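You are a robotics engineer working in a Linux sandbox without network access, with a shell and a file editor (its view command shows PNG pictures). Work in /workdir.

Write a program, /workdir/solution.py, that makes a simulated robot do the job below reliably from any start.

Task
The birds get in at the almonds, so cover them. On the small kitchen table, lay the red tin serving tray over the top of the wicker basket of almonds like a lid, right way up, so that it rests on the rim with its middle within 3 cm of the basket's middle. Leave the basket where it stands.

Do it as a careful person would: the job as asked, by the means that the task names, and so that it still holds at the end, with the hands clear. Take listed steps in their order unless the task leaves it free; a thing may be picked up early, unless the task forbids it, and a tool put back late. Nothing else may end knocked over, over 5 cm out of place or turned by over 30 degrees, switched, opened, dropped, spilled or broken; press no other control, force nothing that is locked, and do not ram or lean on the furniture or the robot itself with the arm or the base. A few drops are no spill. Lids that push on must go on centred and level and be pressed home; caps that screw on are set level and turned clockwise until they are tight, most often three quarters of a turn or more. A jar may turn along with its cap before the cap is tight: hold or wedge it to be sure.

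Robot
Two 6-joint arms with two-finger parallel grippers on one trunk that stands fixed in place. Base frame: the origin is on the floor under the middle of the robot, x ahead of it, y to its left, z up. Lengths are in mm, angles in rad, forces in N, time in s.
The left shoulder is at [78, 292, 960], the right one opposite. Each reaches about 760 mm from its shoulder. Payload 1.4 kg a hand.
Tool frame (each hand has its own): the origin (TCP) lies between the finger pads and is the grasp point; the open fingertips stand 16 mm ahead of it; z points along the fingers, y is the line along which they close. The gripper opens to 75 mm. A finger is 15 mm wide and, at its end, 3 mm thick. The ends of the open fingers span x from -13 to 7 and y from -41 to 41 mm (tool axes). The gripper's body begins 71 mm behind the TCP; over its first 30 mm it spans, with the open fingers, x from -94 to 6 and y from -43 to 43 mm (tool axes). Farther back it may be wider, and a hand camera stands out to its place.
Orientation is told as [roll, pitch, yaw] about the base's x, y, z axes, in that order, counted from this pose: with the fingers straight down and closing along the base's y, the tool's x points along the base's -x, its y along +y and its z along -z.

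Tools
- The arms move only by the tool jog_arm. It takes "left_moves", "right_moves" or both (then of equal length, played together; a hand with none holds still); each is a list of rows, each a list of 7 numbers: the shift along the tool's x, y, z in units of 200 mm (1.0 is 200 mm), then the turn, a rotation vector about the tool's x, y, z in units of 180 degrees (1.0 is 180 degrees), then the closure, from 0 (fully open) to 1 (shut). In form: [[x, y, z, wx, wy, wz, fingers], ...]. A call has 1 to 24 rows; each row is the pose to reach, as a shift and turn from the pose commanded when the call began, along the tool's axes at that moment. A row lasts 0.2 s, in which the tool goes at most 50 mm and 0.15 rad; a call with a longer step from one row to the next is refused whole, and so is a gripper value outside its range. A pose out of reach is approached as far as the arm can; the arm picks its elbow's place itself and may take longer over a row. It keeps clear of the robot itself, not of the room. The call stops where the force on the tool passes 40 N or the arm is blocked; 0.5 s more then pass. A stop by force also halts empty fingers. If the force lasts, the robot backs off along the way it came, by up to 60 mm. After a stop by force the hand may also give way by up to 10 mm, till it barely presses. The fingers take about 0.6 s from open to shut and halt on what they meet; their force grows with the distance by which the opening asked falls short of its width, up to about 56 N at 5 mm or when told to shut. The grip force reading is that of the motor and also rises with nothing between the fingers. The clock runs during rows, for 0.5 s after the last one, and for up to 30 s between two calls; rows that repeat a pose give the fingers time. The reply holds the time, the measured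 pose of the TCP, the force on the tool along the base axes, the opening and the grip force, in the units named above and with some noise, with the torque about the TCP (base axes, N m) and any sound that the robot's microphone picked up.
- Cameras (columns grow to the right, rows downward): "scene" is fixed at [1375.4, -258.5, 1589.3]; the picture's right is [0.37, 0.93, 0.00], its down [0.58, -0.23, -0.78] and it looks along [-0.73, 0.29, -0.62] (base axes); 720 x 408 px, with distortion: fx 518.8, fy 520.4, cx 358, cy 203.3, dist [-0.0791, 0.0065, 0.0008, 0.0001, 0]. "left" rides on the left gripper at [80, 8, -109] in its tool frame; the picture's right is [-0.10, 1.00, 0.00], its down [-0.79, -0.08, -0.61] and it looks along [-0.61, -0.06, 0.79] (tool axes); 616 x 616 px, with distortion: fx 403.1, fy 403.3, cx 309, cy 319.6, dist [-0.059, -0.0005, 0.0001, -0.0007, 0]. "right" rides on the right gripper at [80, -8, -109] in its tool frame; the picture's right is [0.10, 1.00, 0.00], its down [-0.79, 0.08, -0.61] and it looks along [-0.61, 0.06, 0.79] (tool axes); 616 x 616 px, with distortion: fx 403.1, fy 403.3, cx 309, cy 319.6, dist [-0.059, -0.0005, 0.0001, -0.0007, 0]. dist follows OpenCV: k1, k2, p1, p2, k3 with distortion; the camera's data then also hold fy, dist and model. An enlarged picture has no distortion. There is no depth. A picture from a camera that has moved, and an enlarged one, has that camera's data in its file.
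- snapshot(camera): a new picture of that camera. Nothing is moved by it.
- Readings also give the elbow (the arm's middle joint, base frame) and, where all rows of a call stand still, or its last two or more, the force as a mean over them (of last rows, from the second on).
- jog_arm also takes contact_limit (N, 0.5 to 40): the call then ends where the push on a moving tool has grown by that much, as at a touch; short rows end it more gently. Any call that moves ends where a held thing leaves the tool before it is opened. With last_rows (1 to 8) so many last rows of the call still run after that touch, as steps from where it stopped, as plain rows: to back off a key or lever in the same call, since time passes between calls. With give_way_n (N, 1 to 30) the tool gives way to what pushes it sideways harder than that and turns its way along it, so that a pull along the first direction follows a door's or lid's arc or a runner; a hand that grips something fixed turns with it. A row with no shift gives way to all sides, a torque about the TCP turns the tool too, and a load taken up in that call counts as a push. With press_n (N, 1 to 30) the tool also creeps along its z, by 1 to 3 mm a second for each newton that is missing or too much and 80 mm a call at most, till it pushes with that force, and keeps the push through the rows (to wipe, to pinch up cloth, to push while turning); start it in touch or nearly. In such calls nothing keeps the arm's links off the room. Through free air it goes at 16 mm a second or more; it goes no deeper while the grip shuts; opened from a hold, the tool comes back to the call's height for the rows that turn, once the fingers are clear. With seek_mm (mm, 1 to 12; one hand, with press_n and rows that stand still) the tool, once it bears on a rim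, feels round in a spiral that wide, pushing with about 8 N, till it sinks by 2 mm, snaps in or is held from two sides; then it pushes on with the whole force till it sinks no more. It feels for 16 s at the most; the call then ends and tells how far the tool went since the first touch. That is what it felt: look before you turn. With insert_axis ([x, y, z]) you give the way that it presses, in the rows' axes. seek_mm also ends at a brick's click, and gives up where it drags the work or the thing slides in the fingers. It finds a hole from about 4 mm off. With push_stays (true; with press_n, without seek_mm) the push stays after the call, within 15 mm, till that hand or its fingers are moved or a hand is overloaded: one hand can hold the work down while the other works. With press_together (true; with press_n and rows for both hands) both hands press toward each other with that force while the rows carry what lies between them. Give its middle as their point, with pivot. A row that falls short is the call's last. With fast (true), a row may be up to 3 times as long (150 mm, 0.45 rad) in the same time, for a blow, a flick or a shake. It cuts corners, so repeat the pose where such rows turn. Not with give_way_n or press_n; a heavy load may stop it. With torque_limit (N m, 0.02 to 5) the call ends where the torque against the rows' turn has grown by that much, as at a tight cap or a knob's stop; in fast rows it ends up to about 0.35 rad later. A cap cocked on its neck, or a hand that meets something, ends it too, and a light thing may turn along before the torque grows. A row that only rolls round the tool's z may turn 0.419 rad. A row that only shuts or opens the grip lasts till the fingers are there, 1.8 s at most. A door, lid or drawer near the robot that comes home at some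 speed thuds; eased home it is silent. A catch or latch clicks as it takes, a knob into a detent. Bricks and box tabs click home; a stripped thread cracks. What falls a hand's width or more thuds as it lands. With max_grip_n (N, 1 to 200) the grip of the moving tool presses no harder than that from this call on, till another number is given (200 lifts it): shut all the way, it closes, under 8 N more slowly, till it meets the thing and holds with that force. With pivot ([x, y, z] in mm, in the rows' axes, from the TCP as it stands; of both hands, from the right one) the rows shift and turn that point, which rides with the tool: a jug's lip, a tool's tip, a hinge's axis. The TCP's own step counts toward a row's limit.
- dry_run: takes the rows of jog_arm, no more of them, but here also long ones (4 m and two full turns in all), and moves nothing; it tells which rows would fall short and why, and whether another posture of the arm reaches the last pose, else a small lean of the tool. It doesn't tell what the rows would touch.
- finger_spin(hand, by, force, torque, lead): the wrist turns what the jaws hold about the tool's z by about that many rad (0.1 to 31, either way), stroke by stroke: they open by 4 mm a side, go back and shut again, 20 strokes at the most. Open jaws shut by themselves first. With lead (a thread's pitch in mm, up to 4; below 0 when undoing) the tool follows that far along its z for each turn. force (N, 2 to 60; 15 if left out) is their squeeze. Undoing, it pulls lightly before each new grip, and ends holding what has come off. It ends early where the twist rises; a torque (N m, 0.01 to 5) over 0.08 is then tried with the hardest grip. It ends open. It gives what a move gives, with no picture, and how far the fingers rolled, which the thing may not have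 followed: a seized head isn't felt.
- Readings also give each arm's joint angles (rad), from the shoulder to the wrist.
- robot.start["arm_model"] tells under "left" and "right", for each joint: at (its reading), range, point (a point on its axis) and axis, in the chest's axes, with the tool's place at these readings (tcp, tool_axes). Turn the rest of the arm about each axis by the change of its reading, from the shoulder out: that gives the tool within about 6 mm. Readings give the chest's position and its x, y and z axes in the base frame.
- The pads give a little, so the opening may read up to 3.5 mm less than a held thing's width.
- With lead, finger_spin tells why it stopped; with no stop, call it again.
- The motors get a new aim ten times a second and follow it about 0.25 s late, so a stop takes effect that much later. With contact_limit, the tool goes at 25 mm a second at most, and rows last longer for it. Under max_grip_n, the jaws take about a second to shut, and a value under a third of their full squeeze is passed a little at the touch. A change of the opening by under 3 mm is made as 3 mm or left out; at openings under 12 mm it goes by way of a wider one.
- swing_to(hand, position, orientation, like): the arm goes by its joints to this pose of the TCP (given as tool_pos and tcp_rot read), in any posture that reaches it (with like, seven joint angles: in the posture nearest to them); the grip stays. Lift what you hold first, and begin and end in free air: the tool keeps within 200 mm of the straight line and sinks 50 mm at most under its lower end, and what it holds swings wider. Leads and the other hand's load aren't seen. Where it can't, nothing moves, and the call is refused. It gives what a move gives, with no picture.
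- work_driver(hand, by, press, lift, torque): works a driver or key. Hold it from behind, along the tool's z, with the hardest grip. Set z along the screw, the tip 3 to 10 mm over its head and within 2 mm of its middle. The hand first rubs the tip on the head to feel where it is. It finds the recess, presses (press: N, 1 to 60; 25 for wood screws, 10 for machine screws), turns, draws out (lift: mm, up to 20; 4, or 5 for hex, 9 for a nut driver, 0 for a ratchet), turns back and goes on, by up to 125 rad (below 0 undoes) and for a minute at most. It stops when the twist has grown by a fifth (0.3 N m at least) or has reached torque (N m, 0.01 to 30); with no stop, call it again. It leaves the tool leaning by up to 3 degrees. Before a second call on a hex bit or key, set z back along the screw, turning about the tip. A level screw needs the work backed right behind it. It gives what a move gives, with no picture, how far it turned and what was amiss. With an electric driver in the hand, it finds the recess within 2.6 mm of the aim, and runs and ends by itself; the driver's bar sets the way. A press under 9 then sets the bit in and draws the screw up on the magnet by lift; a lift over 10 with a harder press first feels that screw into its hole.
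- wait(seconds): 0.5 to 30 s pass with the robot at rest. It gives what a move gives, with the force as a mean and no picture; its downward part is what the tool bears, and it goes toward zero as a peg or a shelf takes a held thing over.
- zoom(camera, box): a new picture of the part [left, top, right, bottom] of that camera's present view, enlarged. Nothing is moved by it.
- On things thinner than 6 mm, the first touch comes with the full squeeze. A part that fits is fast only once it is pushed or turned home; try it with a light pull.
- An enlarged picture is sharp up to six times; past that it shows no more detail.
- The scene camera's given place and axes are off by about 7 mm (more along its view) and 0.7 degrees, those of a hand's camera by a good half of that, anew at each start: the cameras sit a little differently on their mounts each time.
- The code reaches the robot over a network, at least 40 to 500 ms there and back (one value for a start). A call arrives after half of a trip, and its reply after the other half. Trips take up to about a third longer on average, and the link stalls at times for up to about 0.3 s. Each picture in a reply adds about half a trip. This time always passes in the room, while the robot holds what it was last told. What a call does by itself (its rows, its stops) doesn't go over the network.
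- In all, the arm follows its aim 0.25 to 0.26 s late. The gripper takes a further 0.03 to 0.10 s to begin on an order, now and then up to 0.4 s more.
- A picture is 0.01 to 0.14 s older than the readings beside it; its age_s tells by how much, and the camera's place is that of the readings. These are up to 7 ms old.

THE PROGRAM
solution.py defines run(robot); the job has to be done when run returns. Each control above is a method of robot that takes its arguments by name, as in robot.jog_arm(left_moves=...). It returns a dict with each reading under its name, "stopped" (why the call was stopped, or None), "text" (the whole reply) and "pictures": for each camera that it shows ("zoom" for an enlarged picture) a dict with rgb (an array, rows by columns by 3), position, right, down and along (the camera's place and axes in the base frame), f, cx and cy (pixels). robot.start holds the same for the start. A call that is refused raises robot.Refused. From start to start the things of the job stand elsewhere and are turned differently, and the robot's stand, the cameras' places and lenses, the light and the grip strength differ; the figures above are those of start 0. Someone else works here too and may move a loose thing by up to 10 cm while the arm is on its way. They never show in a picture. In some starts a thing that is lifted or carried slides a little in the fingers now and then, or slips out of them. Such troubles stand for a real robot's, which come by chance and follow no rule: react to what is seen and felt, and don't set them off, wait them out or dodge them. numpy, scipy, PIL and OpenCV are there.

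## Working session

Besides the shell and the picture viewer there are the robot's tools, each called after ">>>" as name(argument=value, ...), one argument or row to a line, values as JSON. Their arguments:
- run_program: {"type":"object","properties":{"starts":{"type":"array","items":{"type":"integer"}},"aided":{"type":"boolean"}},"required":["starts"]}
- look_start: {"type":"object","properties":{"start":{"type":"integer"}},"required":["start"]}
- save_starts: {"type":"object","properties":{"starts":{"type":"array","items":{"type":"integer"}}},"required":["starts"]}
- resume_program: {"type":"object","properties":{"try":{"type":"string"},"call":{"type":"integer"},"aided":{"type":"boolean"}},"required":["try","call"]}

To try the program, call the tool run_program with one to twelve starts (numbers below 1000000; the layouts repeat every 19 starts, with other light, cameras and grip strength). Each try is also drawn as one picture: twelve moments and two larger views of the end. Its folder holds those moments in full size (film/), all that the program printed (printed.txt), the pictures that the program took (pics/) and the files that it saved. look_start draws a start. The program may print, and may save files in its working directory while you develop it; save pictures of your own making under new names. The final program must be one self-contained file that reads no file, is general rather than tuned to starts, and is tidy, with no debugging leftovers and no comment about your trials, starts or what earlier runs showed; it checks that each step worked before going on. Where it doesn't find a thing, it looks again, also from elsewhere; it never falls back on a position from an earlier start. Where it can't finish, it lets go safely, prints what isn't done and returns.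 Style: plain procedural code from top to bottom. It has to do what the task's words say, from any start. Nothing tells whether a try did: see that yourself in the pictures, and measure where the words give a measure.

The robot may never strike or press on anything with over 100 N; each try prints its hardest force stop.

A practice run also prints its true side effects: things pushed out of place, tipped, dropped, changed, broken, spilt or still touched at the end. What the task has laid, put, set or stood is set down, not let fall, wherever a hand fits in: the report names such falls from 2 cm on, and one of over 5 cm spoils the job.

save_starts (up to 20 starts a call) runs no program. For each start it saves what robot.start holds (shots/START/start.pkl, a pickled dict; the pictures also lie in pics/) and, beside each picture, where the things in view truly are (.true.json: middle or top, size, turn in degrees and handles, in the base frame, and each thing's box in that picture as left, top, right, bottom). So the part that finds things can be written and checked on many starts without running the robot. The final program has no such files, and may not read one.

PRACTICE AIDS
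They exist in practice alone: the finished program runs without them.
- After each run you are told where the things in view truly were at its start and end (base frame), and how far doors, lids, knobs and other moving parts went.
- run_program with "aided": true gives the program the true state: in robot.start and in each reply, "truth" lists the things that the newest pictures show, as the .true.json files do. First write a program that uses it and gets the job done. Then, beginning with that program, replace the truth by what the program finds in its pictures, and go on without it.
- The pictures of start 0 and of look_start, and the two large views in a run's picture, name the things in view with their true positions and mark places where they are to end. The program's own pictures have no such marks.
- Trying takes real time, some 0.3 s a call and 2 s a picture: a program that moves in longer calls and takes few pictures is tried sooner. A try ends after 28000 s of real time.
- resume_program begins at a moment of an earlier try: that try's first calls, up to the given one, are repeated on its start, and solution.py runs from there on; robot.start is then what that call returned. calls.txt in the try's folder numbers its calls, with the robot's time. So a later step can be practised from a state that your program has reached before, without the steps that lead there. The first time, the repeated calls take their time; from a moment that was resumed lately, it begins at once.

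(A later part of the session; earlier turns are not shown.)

>>> run_program(
  starts=[11,0],
  aided=true,
)

```text
start 11: the program ran to its end; ended at 45 s after 44 calls; force stops 0; side effects: none; picture: runs/007_start11/film.png
truly, at the start (base frame, mm): tin serving tray middle [642.0, 39.0, 771.0], turned 135.0 degrees; almond basket middle [502.0, 276.0, 775.0], turned 45.0 degrees; unshelled almond middle [442.0, 267.0, 775.0], turned 45.0 degrees; unshelled almond middle [470.0, 241.0, 775.0], turned 43.0 degrees; unshelled almond middle [479.0, 301.0, 775.0], turned 49.0 degrees; unshelled almond middle [493.0, 218.0, 775.0], turned 49.0 degrees; unshelled almond middle [501.0, 277.0, 775.0], turned 35.0 degrees; unshelled almond middle [528.0, 253.0, 775.0], turned 49.0 degrees; unshelled almond middle [511.0, 337.0, 775.0], turned 37.0 degrees; unshelled almond middle [534.0, 310.0, 775.0], turned 37.0 degrees; unshelled almond middle [560.0, 283.0, 775.0], turned 54.0 degrees; yellow purse middle [682.0, 399.0, 868.0], turned 100.0 degrees
truly, at the end (base frame, mm): tin serving tray middle [510.0, 273.0, 801.0], turned 135.0 degrees; almond basket middle [502.0, 276.0, 775.0], turned 45.0 degrees; yellow purse middle [682.0, 399.0, 868.0], turned 100.0 degrees; fridge door middle [289.0, -473.0, 727.0], turned to 0.0 degrees (shut 0.0, open 105.0)
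truly, parts that move: fridge door turns from 0 (shut) to 105 (open) degrees: -0 at the start, -0 to -0 on the way, 0 at the end
 [-107.4   23.4    6.7]
   #21 t24.7 l 3 [543.8, -17.8, 786.5] [ -3.6 -26.  -41.3] F [2.9, -1.3, -4.2] o 2.9 33.7 q [42.4 43.6 -8.7] 
      TRUE tin [641.0, 41.0, 771.0] 135.0 0 [760.0, 783.0]
TRACK [636.1 39.4 761.4 | r0.8 p0.5 y45.5] 0.72 in hand [111.6 -17.3 -32.0 | r24.9 p-1.1 y1.5] 0.29 tip [-106.8   23.     7.7]
   #24 t26.9 l 6 [530.1, -11.4, 814.0] [ -4.6 -22.6 -41. ] F [-0.9, 0.9, -4.4] o 2.9 33.1 q [38.5 52.6 -8.6] 
      TRUE tin [626.0, 48.0, 794.0] 135.0 4 [770.0, 818.0]
TRACK [621.8 46.3 783.5 | r3.1 p2.2 y45.2] 0.82 in hand [111.4 -15.8 -32.8 | r24.7 p-0.6 y1.9] 0.35 tip [-107.5   23.1    8.6]
   #27 t29.0 l 4 [545.4, -23.2, 841.4] [ -2.9 -27.2 -42. ] F [2.7, -0.8, -2.3] o 2.9 33.6 q [33.5 52.8 -8.7] 
      TRUE tin [643.0, 35.0, 827.0] 135.0 1 [812.0, 842.0]
TRACK [639.1 32.9 816.3 | r-1.2 p0.7 y45.0] 0.76 in hand [107.2 -16.2 -35.0 | r24.0 p0.7 y0.0] 0.26 tip [-107.1   23.3    8.3]
   #30 t33.2 l 16 [470.0, 98.5, 819.1] [ -2.6 -25.1 -42. ] F [6.7, -4.2, -2.6] o 2.9 33.0 q [ 94.8  25.5 -16.4] 
      TRUE tin [566.0, 156.0, 805.0] 135.0 1 [791.0, 819.0]
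      TRUE tin [566.0, 156.0, 805.0] 135.0 1 [790.0, 819.0]
TRACK [562.3 152.7 794.5 | r0.8 p0.5 y44.9] 0.81 in hand [107.3 -15.9 -34.6 | r24.1 p0.7 y0.1] 0.32 tip [-104.7   24.4    7.1]
   #33 t37.3 l 15 [406.6, 216.1, 825.1] [ -2.8 -26.2 -40.9] F [0.3, -1.1, -3.7] o 2.9 33.3 q [122.3  18.5 -28.9] 
      TRUE tin [501.0, 275.0, 811.0] 136.0 1 [798.0, 823.0]
TRACK [495.7 275.4 798.7 | r0.6 p1.2 y46.3] 0.9 in hand [109.0 -17.5 -34.6 | r24.4 p0.2 y0.9] 0.32 tip [-105.6   20.8    7.9]
   #36 t39.0 l 2 [408.6, 215.0, 827.1] [ -1.7 -27.3 -42.1] F [2.9, -1.0, -3.8] o 2.9 33.6 q [123.   17.3 -29.5] 
      TRUE tin [505.0, 275.0, 815.0] 135.0 1 [801.0, 829.0]
TRACK [498.9 274.3 802.9 | r-0.4 p0.0 y45.8] 0.85 in hand [109.0 -12.7 -34.2 | r23.4 p0.2 y1.3] 0.3 tip [-106.3   20.2    8.3]
   #39 t40.7 l 3 [412.1, 214.4, 819.9] [ -1.  -27.9 -42.8] F [0.6, 1.1, -1.1] o 2.9 33.5 q [123.6  14.8 -29.9] 
      TRUE tin [509.0, 274.0, 810.0] 135.0 2 [793.0, 827.0]
TRACK [503.5 272.5 798.6 | r-1.1 p-0.5 y45.5] 0.85 in hand [107.2 -11.9 -33.7 | r23.4 p0.9 y0.3] 0.27 tip [-106.1   21.1    6.6]
   #42 t42.6 l 3 [421.0, 214.6, 822.0] [  1.2 -29.2 -44.1] F [0.1, 0.2, -0.9] o 29.8 0.0 q [123.6  12.7 -30.3] 
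      TRUE tin [510.0, 273.0, 801.0] 135.0 0 [790.0, 812.0]
   #43 t44.8 l 8 [404.6, 230.9, 874.6] [  2.9 -29.7 -45. ] F [1.6, -1.3, -1.2] o 29.8 0.1 q [123.5  23.1 -32.7] 
end [502.8 275.5 787.6 | r0.8 p0.4 y45.4]

start 0: the program ran to its end; ended at 48 s after 45 calls; force stops 0; side effects: serving tray lies in almond basket, not on its rim; picture: runs/007_start0/film.png
truly, at the start (base frame, mm): tin serving tray middle [700.0, 21.0, 771.0], turned 135.0 degrees; almond basket middle [502.0, 205.0, 775.0], turned 45.0 degrees; unshelled almond middle [442.0, 196.0, 775.0], turned 45.0 degrees; unshelled almond middle [470.0, 170.0, 775.0], turned 43.0 degrees; unshelled almond middle [479.0, 231.0, 775.0], turned 49.0 degrees; unshelled almond middle [493.0, 148.0, 775.0], turned 49.0 degrees; unshelled almond middle [501.0, 206.0, 775.0], turned 35.0 degrees; unshelled almond middle [511.0, 266.0, 775.0], turned 37.0 degrees; unshelled almond middle [528.0, 182.0, 775.0], turned 49.0 degrees; unshelled almond middle [534.0, 239.0, 775.0], turned 37.0 degrees; unshelled almond middle [560.0, 213.0, 775.0], turned 54.0 degrees
truly, at the end (base frame, mm): tin serving tray middle [696.0, 24.0, 771.0], turned 134.0 degrees; almond basket middle [502.0, 205.0, 775.0], turned 45.0 degrees; unshelled almond middle [442.0, 196.0, 775.0], turned 45.0 degrees; unshelled almond middle [470.0, 170.0, 775.0], turned 43.0 degrees; unshelled almond middle [479.0, 231.0, 775.0], turned 49.0 degrees; unshelled almond middle [493.0, 148.0, 775.0], turned 49.0 degrees; unshelled almond middle [501.0, 206.0, 775.0], turned 35.0 degrees; unshelled almond middle [528.0, 182.0, 775.0], turned 49.0 degrees; unshelled almond middle [511.0, 266.0, 775.0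], turned 37.0 degrees; unshelled almond middle [534.0, 239.0, 775.0], turned 37.0 degrees; unshelled almond middle [560.0, 213.0, 775.0], turned 54.0 degrees; yellow purse middle [682.0, 329.0, 868.0], turned 100.0 degrees; fridge door middle [289.0, -543.0, 727.0], turned to 0.0 degrees (shut 0.0, open 105.0)
truly, parts that move: fridge door turns from 0 (shut) to 105 (open) degrees: 0 at the start, 0 to 0 on the way, 0 at the end
.6, -0.2] o 2.5 34.2 q [ 29.8  54.2 -13.1] 
TRACK [688.0 24.3 760.5 | r-0.1 p0.2 y45.1] 0.98 in hand [107.6 -75.2 -76.1 | r23.7 p-0.9 y-0.3] 0.34 tip [-108.6   94.8   25.4]
   #22 t26.9 l 3 [558.5, 7.8, 819.0] [ -3.6 -23.9 -42.8] F [-5.2, 3.1, -1.5] o 2.5 34.3 q [ 21.7  60.7 -13.1] 
      TRUE tin [699.0, 21.0, 781.0] 135.0 5 [760.0, 802.0]
TRACK [688.6 22.6 773.2 | r-0.3 p5.3 y45.3] 0.88 in hand [99.1 -72.8 -76.7 | r26.3 p4.8 y-1.1] 0.22 tip [-110.1   96.7   23.5]
   #25 t29.0 l 4 [554.1, 9.5, 824.5] [  0.5 -22.8 -44.6] F [0.9, -0.1, 1.4] o 0.0 42.8 q [ 28.1  58.3 -13.5] ['stopped in row 4 (left hand): the held thing left the tool; the commanded pose is now the measured one']
      TRUE tin [696.0, 24.0, 771.0] 134.0 0 [760.0, 782.0]
TRACK [685.0 27.2 761.4 | r-0.2 p0.0 y44.3] 1.0 in hand [108.0 -72.7 -86.8 | r26.7 p11.0 y6.9] 0.13 tip [-110.8   93.6   50.4]
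   #28 t30.8 l 6 [555.5, 8.7, 838.0] [  0.6 -22.9 -44.7] F [-2.1, 1.3, 1.2] o 0.0 43.0 q [ 17.6  65.  -13.5] ["left hand out of reach, approached as far as the arm can: row 2 (row 2: the arm can't take that pose from this posture; short by 6.0 mm and 0.0 rad)"]
TRACK [684.8 27.2 761.2 | r-0.1 p0.0 y44.3] 1.0 in hand [105.3 -63.7 -106.1 | r28.6 p3.1 y0.9] 0.28 tip [-110.2   91.8   64. ]
   #31 t35.2 l 15 [457.7, 94.2, 868.7] [  0.4 -21.3 -43.6] F [4.8, -3.3, -0.2] o 0.0 42.6 q [ 88.3  38.7 -15.7] 
TRACK [597.7 123.8 776.3 | r0.5 p-3.7 y44.1] 0.28 in hand [105.5 -59.2 -118.2 | r19.7 p15.2 y1.6] 0.2 tip [-120.5   92.2   86.4]
   #34 t39.6 l 15 [357.8, 182.1, 905.2] [ -3.1 -22.3 -41.5] F [5.3, -2.0, 0.9] o 0.0 43.5 q [117.9  38.6 -21.6] 
TRACK [499.0 208.5 802.4 | r-4.1 p-0.5 y44.5] 0.21 in hand [118.6 -57.0 -130.8 | r21.8 p0.1 y-1.7] 0.0 tip [-123.8   88.3   97.5]
   #37 t41.6 l 3 [353.8, 179.3, 917.6] [ -4.  -18.7 -41.3] F [-3.0, 1.7, -1.3] o 0.0 42.9 q [112.5  45.8 -20.9] 
TRACK [493.9 208.6 799.6 | r-3.9 p-0.1 y44.5] 0.2 in hand [123.7 -58.2 -136.5 | r16.1 p0.0 y-0.5] 0.06 tip [-125.9   86.   111. ]
   #40 t43.6 l 3 [357.1, 172.1, 912.4] [ -3.9 -14.8 -41.1] F [-2.7, 2.6, -1.7] o 0.0 43.2 q [108.1  48.9 -19.3] 
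TRACK [488.8 214.3 792.7 | r-3.5 p-0.5 y44.6] 0.22 in hand [124.4 -59.4 -144.6 | r15.0 p-0.4 y-2.3] 0.0 tip [-128.2   72.5  111.8]
   #43 t45.8 l 3 [356.9, 172.1, 911.9] [ -3.8 -14.6 -41.2] F [-2.7, 2.1, -1.2] o 30.0 0.1 q [108.1  49.  -19.2] 
   #44 t48.0 l 8 [345.8, 180.6, 962.9] [ -4.2 -13.6 -40.9] F [0.2, -1.1, -1.9] o 30.0 0.1 q [100.5  61.4 -19.7] 
end [683.4 27.9 759.5 | r0.0 p0.1 y44.2]
```

```bash
cd /workdir; for d in $(ls -d runs/* | tail -2); do echo == $d; cut -c1-230 $d/printed.txt; done
```

```text
== runs/007_start0
      TRUE tin [700.0, 21.0, 771.0] 135.0 0 [760.0, 782.0]
      TRUE alm [502.0, 205.0, 775.0] 45.0 0 [760.0, 790.0]
[685.2 24.9 747.9 | r0.2 p0.0 y44.9] 1.0 [500.7 202.7 760.0 | r-0.0 p-0.0 y44.7]
[228, 138, 497, 405] 790.2 [688.1 24.5 751.3 | r0.1 p0.2 y45.0] 0.97
[490.9 208.6 760.0 | r-0.0 p-0.0 y44.9]
   #2 t4.3 r 8 [300.6, -251.6, 997.9] [-0.4  0.8 -0.1] F [3.0, 3.0, -0.5] o 75.0 0.0 q [96.  80.4  9.9] 
s 70
False
   #3 t5.6 l 3 [283.5, 178.4, 992.5] [ 0.3 -0.3  0. ] F [0.0, -0.5, -0.6] o 75.0 0.0 q [96.9 78.3 24.6] 
   #4 t8.3 l 10 [510.1, 80.6, 905.1] [ -0.2 -10.6 -19.5] F [-3.5, 2.4, 0.3] o 75.0 0.0 q [20.  84.   6.1] 
      TRUE yel [682.0, 329.0, 868.0] 100.0 0 [760.0, 976.0]
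scene [688.4 24.3 760.5 | r-0.1 p0.1 y45.1] 0.985
hand [695.8 18.3 756.5 | r-0.4 p2.4 y46.4] 0.735 [  79.     7.7 -100.3]
err [-9.4 5.3 1.7 | r1.9 p-1.3 y-1.3]
s 80
   #7 t12.2 l 6 [550.9, 15.5, 817.7] [ -2.1 -25.7 -42.7] F [-4.9, 2.9, 1.6] o 31.8 0.1 q [ 46.4  45.9 -12.7] 
   #8 t13.3 l 2 [547.6, 15.8, 807.5] [ -2.8 -24.9 -42.5] F [-0.6, -0.1, 1.3] o 31.8 0.1 q [ 47.1  45.4 -12.7] 
   #9 t14.4 l 2 [547.7, 14.8, 809.3] [ -3.  -25.1 -42.6] F [-10.0, 5.5, -0.5] o 31.8 0.1 q [ 46.8  45.6 -12.7] 
scene [688.5 24.2 760.6 | r-0.0 p0.2 y45.2] 0.95
hand [697.2 17.0 758.5 | r0.4 p0.6 y44.6] 0.445
err [-18.8 11.1 1.8 | r2.0 p-2.0 y-0.8]
   #12 t16.5 l 2 [564.2, 6.4, 812.2] [ -2.8 -25.8 -42.6] F [-7.0, 3.8, -0.1] o 31.8 0.0 q [ 30.7  53.  -12.7] 
   #13 t17.6 l 2 [559.5, 8.1, 801.6] [ -3.2 -24.  -42.5] F [-5.8, 2.0, 0.5] o 31.8 0.1 q [ 28.7  54.9 -12.7] 
   #14 t18.7 l 2 [559.1, 7.3, 801.7] [ -3.6 -24.1 -42.9] F [4.8, -3.1, -0.1] o 31.8 0.0 q [ 28.7  54.9 -13.1] 
   #15 t20.0 l 7 [558.6, 8.2, 799.5] [ -3.6 -24.1 -42.8] F [2.4, -1.7, 0.2] o 31.8 0.0 q [ 30.1  54.  -13.1] [" row 2 (left hand): the force on the tool changed by as much as was asked; the commanded pose now lies on the row's lin
tip [-108.6   95.2   26.1]
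   #16 t21.1 l 6 [559.0, 8.1, 798.6] [ -3.6 -24.1 -42.8] F [1.5, -0.6, -0.6] o 31.8 0.0 q [ 30.3  53.7 -13.1] [" row 2 (left hand): the force on the tool changed by as much as was asked; the commanded pose now lies on the row's li
tip [-108.4   94.9   25.2]
   #17 t22.2 l 6 [559.2, 7.8, 797.1] [ -3.6 -24.  -42.8] F [3.4, -2.1, -0.5] o 31.8 0.0 q [ 30.   53.8 -13.1] [" row 2 (left hand): the force on the tool changed by as much as was asked; the commanded pose now lies on the row's li
tip [-108.4   94.6   23.7]
hand [688.5 26.4 761.2 | r-0.4 p0.1 y45.3] 0.45 [-109.7   93.3   23.6]
   #19 t24.8 l 3 [558.5, 8.0, 798.9] [ -3.6 -23.9 -42.8] F [-6.2, 3.6, -0.2] o 2.5 34.2 q [ 29.8  54.2 -13.1] 
TRACK [688.0 24.3 760.5 | r-0.1 p0.2 y45.1] 0.98 in hand [107.6 -75.2 -76.1 | r23.7 p-0.9 y-0.3] 0.34 tip [-108.6   94.8   25.4]
   #22 t26.9 l 3 [558.5, 7.8, 819.0] [ -3.6 -23.9 -42.8] F [-5.2, 3.1, -1.5] o 2.5 34.3 q [ 21.7  60.7 -13.1] 
      TRUE tin [699.0, 21.0, 781.0] 135.0 5 [760.0, 802.0]
TRACK [688.6 22.6 773.2 | r-0.3 p5.3 y45.3] 0.88 in hand [99.1 -72.8 -76.7 | r26.3 p4.8 y-1.1] 0.22 tip [-110.1   96.7   23.5]
   #25 t29.0 l 4 [554.1, 9.5, 824.5] [  0.5 -22.8 -44.6] F [0.9, -0.1, 1.4] o 0.0 42.8 q [ 28.1  58.3 -13.5] ['stopped in row 4 (left hand): the held thing left the tool; the commanded pose is now the measured one']
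      TRUE tin [696.0, 24.0, 771.0] 134.0 0 [760.0, 782.0]
TRACK [685.0 27.2 761.4 | r-0.2 p0.0 y44.3] 1.0 in hand [108.0 -72.7 -86.8 | r26.7 p11.0 y6.9] 0.13 tip [-110.8   93.6   50.4]
   #28 t30.8 l 6 [555.5, 8.7, 838.0] [  0.6 -22.9 -44.7] F [-2.1, 1.3, 1.2] o 0.0 43.0 q [ 17.6  65.  -13.5] ["left hand out of reach, approached as far as the arm can: row 2 (row 2: the arm can't take that pose from this posture;
TRACK [684.8 27.2 761.2 | r-0.1 p0.0 y44.3] 1.0 in hand [105.3 -63.7 -106.1 | r28.6 p3.1 y0.9] 0.28 tip [-110.2   91.8   64. ]
   #31 t35.2 l 15 [457.7, 94.2, 868.7] [  0.4 -21.3 -43.6] F [4.8, -3.3, -0.2] o 0.0 42.6 q [ 88.3  38.7 -15.7] 
TRACK [597.7 123.8 776.3 | r0.5 p-3.7 y44.1] 0.28 in hand [105.5 -59.2 -118.2 | r19.7 p15.2 y1.6] 0.2 tip [-120.5   92.2   86.4]
   #34 t39.6 l 15 [357.8, 182.1, 905.2] [ -3.1 -22.3 -41.5] F [5.3, -2.0, 0.9] o 0.0 43.5 q [117.9  38.6 -21.6] 
TRACK [499.0 208.5 802.4 | r-4.1 p-0.5 y44.5] 0.21 in hand [118.6 -57.0 -130.8 | r21.8 p0.1 y-1.7] 0.0 tip [-123.8   88.3   97.5]
   #37 t41.6 l 3 [353.8, 179.3, 917.6] [ -4.  -18.7 -41.3] F [-3.0, 1.7, -1.3] o 0.0 42.9 q [112.5  45.8 -20.9] 
TRACK [493.9 208.6 799.6 | r-3.9 p-0.1 y44.5] 0.2 in hand [123.7 -58.2 -136.5 | r16.1 p0.0 y-0.5] 0.06 tip [-125.9   86.   111. ]
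   #40 t43.6 l 3 [357.1, 172.1, 912.4] [ -3.9 -14.8 -41.1] F [-2.7, 2.6, -1.7] o 0.0 43.2 q [108.1  48.9 -19.3] 
TRACK [488.8 214.3 792.7 | r-3.5 p-0.5 y44.6] 0.22 in hand [124.4 -59.4 -144.6 | r15.0 p-0.4 y-2.3] 0.0 tip [-128.2   72.5  111.8]
   #43 t45.8 l 3 [356.9, 172.1, 911.9] [ -3.8 -14.6 -41.2] F [-2.7, 2.1, -1.2] o 30.0 0.1 q [108.1  49.  -19.2] 
   #44 t48.0 l 8 [345.8, 180.6, 962.9] [ -4.2 -13.6 -40.9] F [0.2, -1.1, -1.9] o 30.0 0.1 q [100.5  61.4 -19.7] 
end [683.4 27.9 759.5 | r0.0 p0.1 y44.2]
== runs/007_start11
      TRUE tin [642.0, 39.0, 771.0] 135.0 0 [760.0, 782.0]
      TRUE alm [502.0, 276.0, 775.0] 45.0 0 [760.0, 790.0]
      TRUE yel [682.0, 399.0, 868.0] 100.0 0 [760.0, 976.0]
[637.6 37.1 759.6 | r-0.2 p0.5 y44.9] 0.865 [498.5 271.6 760.0 | r-0.0 p0.0 y45.5]
[302, 131, 592, 391] 707.2 [638.0 37.7 760.1 | r-0.0 p0.3 y44.9] 0.945
[499.0 272.9 760.0 | r-0.0 p-0.0 y45.5]
   #2 t4.3 r 9 [297.9, -243.2, 999.3] [1.1 0.2 0.6] F [-3.2, 3.0, -0.8] o 74.8 0.0 q [96.6 79.9 10.2] 
s 20
False
   #3 t5.5 l 3 [320.2, 231.4, 990.2] [ 0.2 -0.1  0.1] F [-0.1, -0.9, 0.8] o 75.0 0.1 q [93.  78.3 12.9] 
   #4 t8.1 l 10 [494.4, 59.2, 902.7] [ -0.3 -10.3 -19.8] F [-6.7, 4.5, -1.4] o 75.0 0.1 q [28.2 80.   8.8] 
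scene [637.8 38.3 759.3 | r-0.0 p-0.0 y44.9] 0.905
hand [638.7 35.1 759.6 | r-1.6 p2.7 y47.2] 0.74 [  81.9    4.4 -106.5]
err [-1.8 1.4 -0.9 | r3.1 p-0.7 y-2.3]
s 20
   #7 t11.6 l 6 [536.1, -6.9, 816.5] [ -2.6 -26.6 -41.5] F [-8.5, 5.4, 0.1] o 32.4 0.1 q [50.8 42.2 -9. ] 
   #8 t12.6 l 2 [535.2, -10.6, 816.7] [ -2.5 -26.9 -41.8] F [-0.4, -0.3, 1.8] o 32.4 0.2 q [50.8 41.9 -9. ] 
   #9 t13.6 l 2 [534.4, -10.6, 814.4] [ -2.9 -26.7 -41.6] F [2.1, -1.6, 1.8] o 32.4 0.2 q [50.9 41.8 -8.8] 
scene [638.0 38.1 759.5 | r-0.0 p0.0 y44.9] 0.86
hand [639.0 38.0 759.2 | r0.1 p0.4 y45.1] 0.395
err [-3.5 1.9 -1.6 | r3.3 p-1.0 y-2.5]
   #12 t15.4 l 2 [534.7, -11.1, 805.1] [ -3.5 -25.9 -41.3] F [-7.1, 4.7, 0.2] o 32.4 0.0 q [49.1 42.5 -8.7] 
   #13 t16.4 l 2 [536.5, -12.1, 808.0] [ -3.5 -26.1 -41.3] F [-6.4, 4.3, 0.1] o 32.4 0.0 q [47.7 43.3 -8.7] 
   #14 t18.4 l 7 [544.4, -19.1, 785.3] [ -3.7 -26.2 -40.8] F [4.5, -3.2, -1.0] o 32.4 0.0 q [42.6 43.  -8.1] [" row 7 (left hand): the force on the tool changed by as much as was asked; the commanded pose now lies on the row's lin
tip [-107.9   22.4    9.9]
   #15 t19.5 l 2 [544.9, -19.1, 785.5] [ -3.6 -26.3 -40.9] F [0.8, -0.2, -0.3] o 32.4 0.1 q [42.5 43.  -8.3] [" row 2 (left hand): the force on the tool changed by as much as was asked; the commanded pose now lies on the row's lin
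tip [-107.5   22.1   10.1]
   #16 t20.5 l 2 [545.0, -18.9, 784.7] [ -3.6 -26.3 -40.9] F [-0.4, 0.4, 1.0] o 32.4 0.1 q [42.4 43.  -8.3] [" row 2 (left hand): the force on the tool changed by as much as was asked; the commanded pose now lies on the row's line
tip [-107.3   22.1    9.3]
hand [639.5 38.1 759.7 | r-0.1 p-0.1 y45.1] 0.345 [-108.2   23.8    9. ]
   #18 t23.0 l 3 [544.8, -19.2, 784.7] [ -3.7 -26.3 -41.2] F [-0.2, 0.0, -0.3] o 2.9 33.1 q [42.4 43.  -8.5] 
      TRUE tin [642.0, 40.0, 771.0] 135.0 0 [760.0, 782.0]
TRACK [638.2 37.7 761.1 | r0.2 p0.4 y45.3] 0.79 in hand [111.3 -16.0 -33.2 | r24.5 p-1.1 y1.5] 0.3 tip [-107.4   23.4    6.7]
   #21 t24.7 l 3 [543.8, -17.8, 786.5] [ -3.6 -26.  -41.3] F [2.9, -1.3, -4.2] o 2.9 33.7 q [42.4 43.6 -8.7] 
      TRUE tin [641.0, 41.0, 771.0] 135.0 0 [760.0, 783.0]
TRACK [636.1 39.4 761.4 | r0.8 p0.5 y45.5] 0.72 in hand [111.6 -17.3 -32.0 | r24.9 p-1.1 y1.5] 0.29 tip [-106.8   23.     7.7]
   #24 t26.9 l 6 [530.1, -11.4, 814.0] [ -4.6 -22.6 -41. ] F [-0.9, 0.9, -4.4] o 2.9 33.1 q [38.5 52.6 -8.6] 
      TRUE tin [626.0, 48.0, 794.0] 135.0 4 [770.0, 818.0]
TRACK [621.8 46.3 783.5 | r3.1 p2.2 y45.2] 0.82 in hand [111.4 -15.8 -32.8 | r24.7 p-0.6 y1.9] 0.35 tip [-107.5   23.1    8.6]
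   #27 t29.0 l 4 [545.4, -23.2, 841.4] [ -2.9 -27.2 -42. ] F [2.7, -0.8, -2.3] o 2.9 33.6 q [33.5 52.8 -8.7] 
      TRUE tin [643.0, 35.0, 827.0] 135.0 1 [812.0, 842.0]
TRACK [639.1 32.9 816.3 | r-1.2 p0.7 y45.0] 0.76 in hand [107.2 -16.2 -35.0 | r24.0 p0.7 y0.0] 0.26 tip [-107.1   23.3    8.3]
   #30 t33.2 l 16 [470.0, 98.5, 819.1] [ -2.6 -25.1 -42. ] F [6.7, -4.2, -2.6] o 2.9 33.0 q [ 94.8  25.5 -16.4] 
      TRUE tin [566.0, 156.0, 805.0] 135.0 1 [791.0, 819.0]
      TRUE tin [566.0, 156.0, 805.0] 135.0 1 [790.0, 819.0]
TRACK [562.3 152.7 794.5 | r0.8 p0.5 y44.9] 0.81 in hand [107.3 -15.9 -34.6 | r24.1 p0.7 y0.1] 0.32 tip [-104.7   24.4    7.1]
   #33 t37.3 l 15 [406.6, 216.1, 825.1] [ -2.8 -26.2 -40.9] F [0.3, -1.1, -3.7] o 2.9 33.3 q [122.3  18.5 -28.9] 
      TRUE tin [501.0, 275.0, 811.0] 136.0 1 [798.0, 823.0]
TRACK [495.7 275.4 798.7 | r0.6 p1.2 y46.3] 0.9 in hand [109.0 -17.5 -34.6 | r24.4 p0.2 y0.9] 0.32 tip [-105.6   20.8    7.9]
   #36 t39.0 l 2 [408.6, 215.0, 827.1] [ -1.7 -27.3 -42.1] F [2.9, -1.0, -3.8] o 2.9 33.6 q [123.   17.3 -29.5] 
      TRUE tin [505.0, 275.0, 815.0] 135.0 1 [801.0, 829.0]
TRACK [498.9 274.3 802.9 | r-0.4 p0.0 y45.8] 0.85 in hand [109.0 -12.7 -34.2 | r23.4 p0.2 y1.3] 0.3 tip [-106.3   20.2    8.3]
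   #39 t40.7 l 3 [412.1, 214.4, 819.9] [ -1.  -27.9 -42.8] F [0.6, 1.1, -1.1] o 2.9 33.5 q [123.6  14.8 -29.9] 
      TRUE tin [509.0, 274.0, 810.0] 135.0 2 [793.0, 827.0]
TRACK [503.5 272.5 798.6 | r-1.1 p-0.5 y45.5] 0.85 in hand [107.2 -11.9 -33.7 | r23.4 p0.9 y0.3] 0.27 tip [-106.1   21.1    6.6]
   #42 t42.6 l 3 [421.0, 214.6, 822.0] [  1.2 -29.2 -44.1] F [0.1, 0.2, -0.9] o 29.8 0.0 q [123.6  12.7 -30.3] 
      TRUE tin [510.0, 273.0, 801.0] 135.0 0 [790.0, 812.0]
   #43 t44.8 l 8 [404.6, 230.9, 874.6] [  2.9 -29.7 -45. ] F [1.6, -1.3, -1.2] o 29.8 0.1 q [123.5  23.1 -32.7] 
end [502.8 275.5 787.6 | r0.8 p0.4 y45.4]
```

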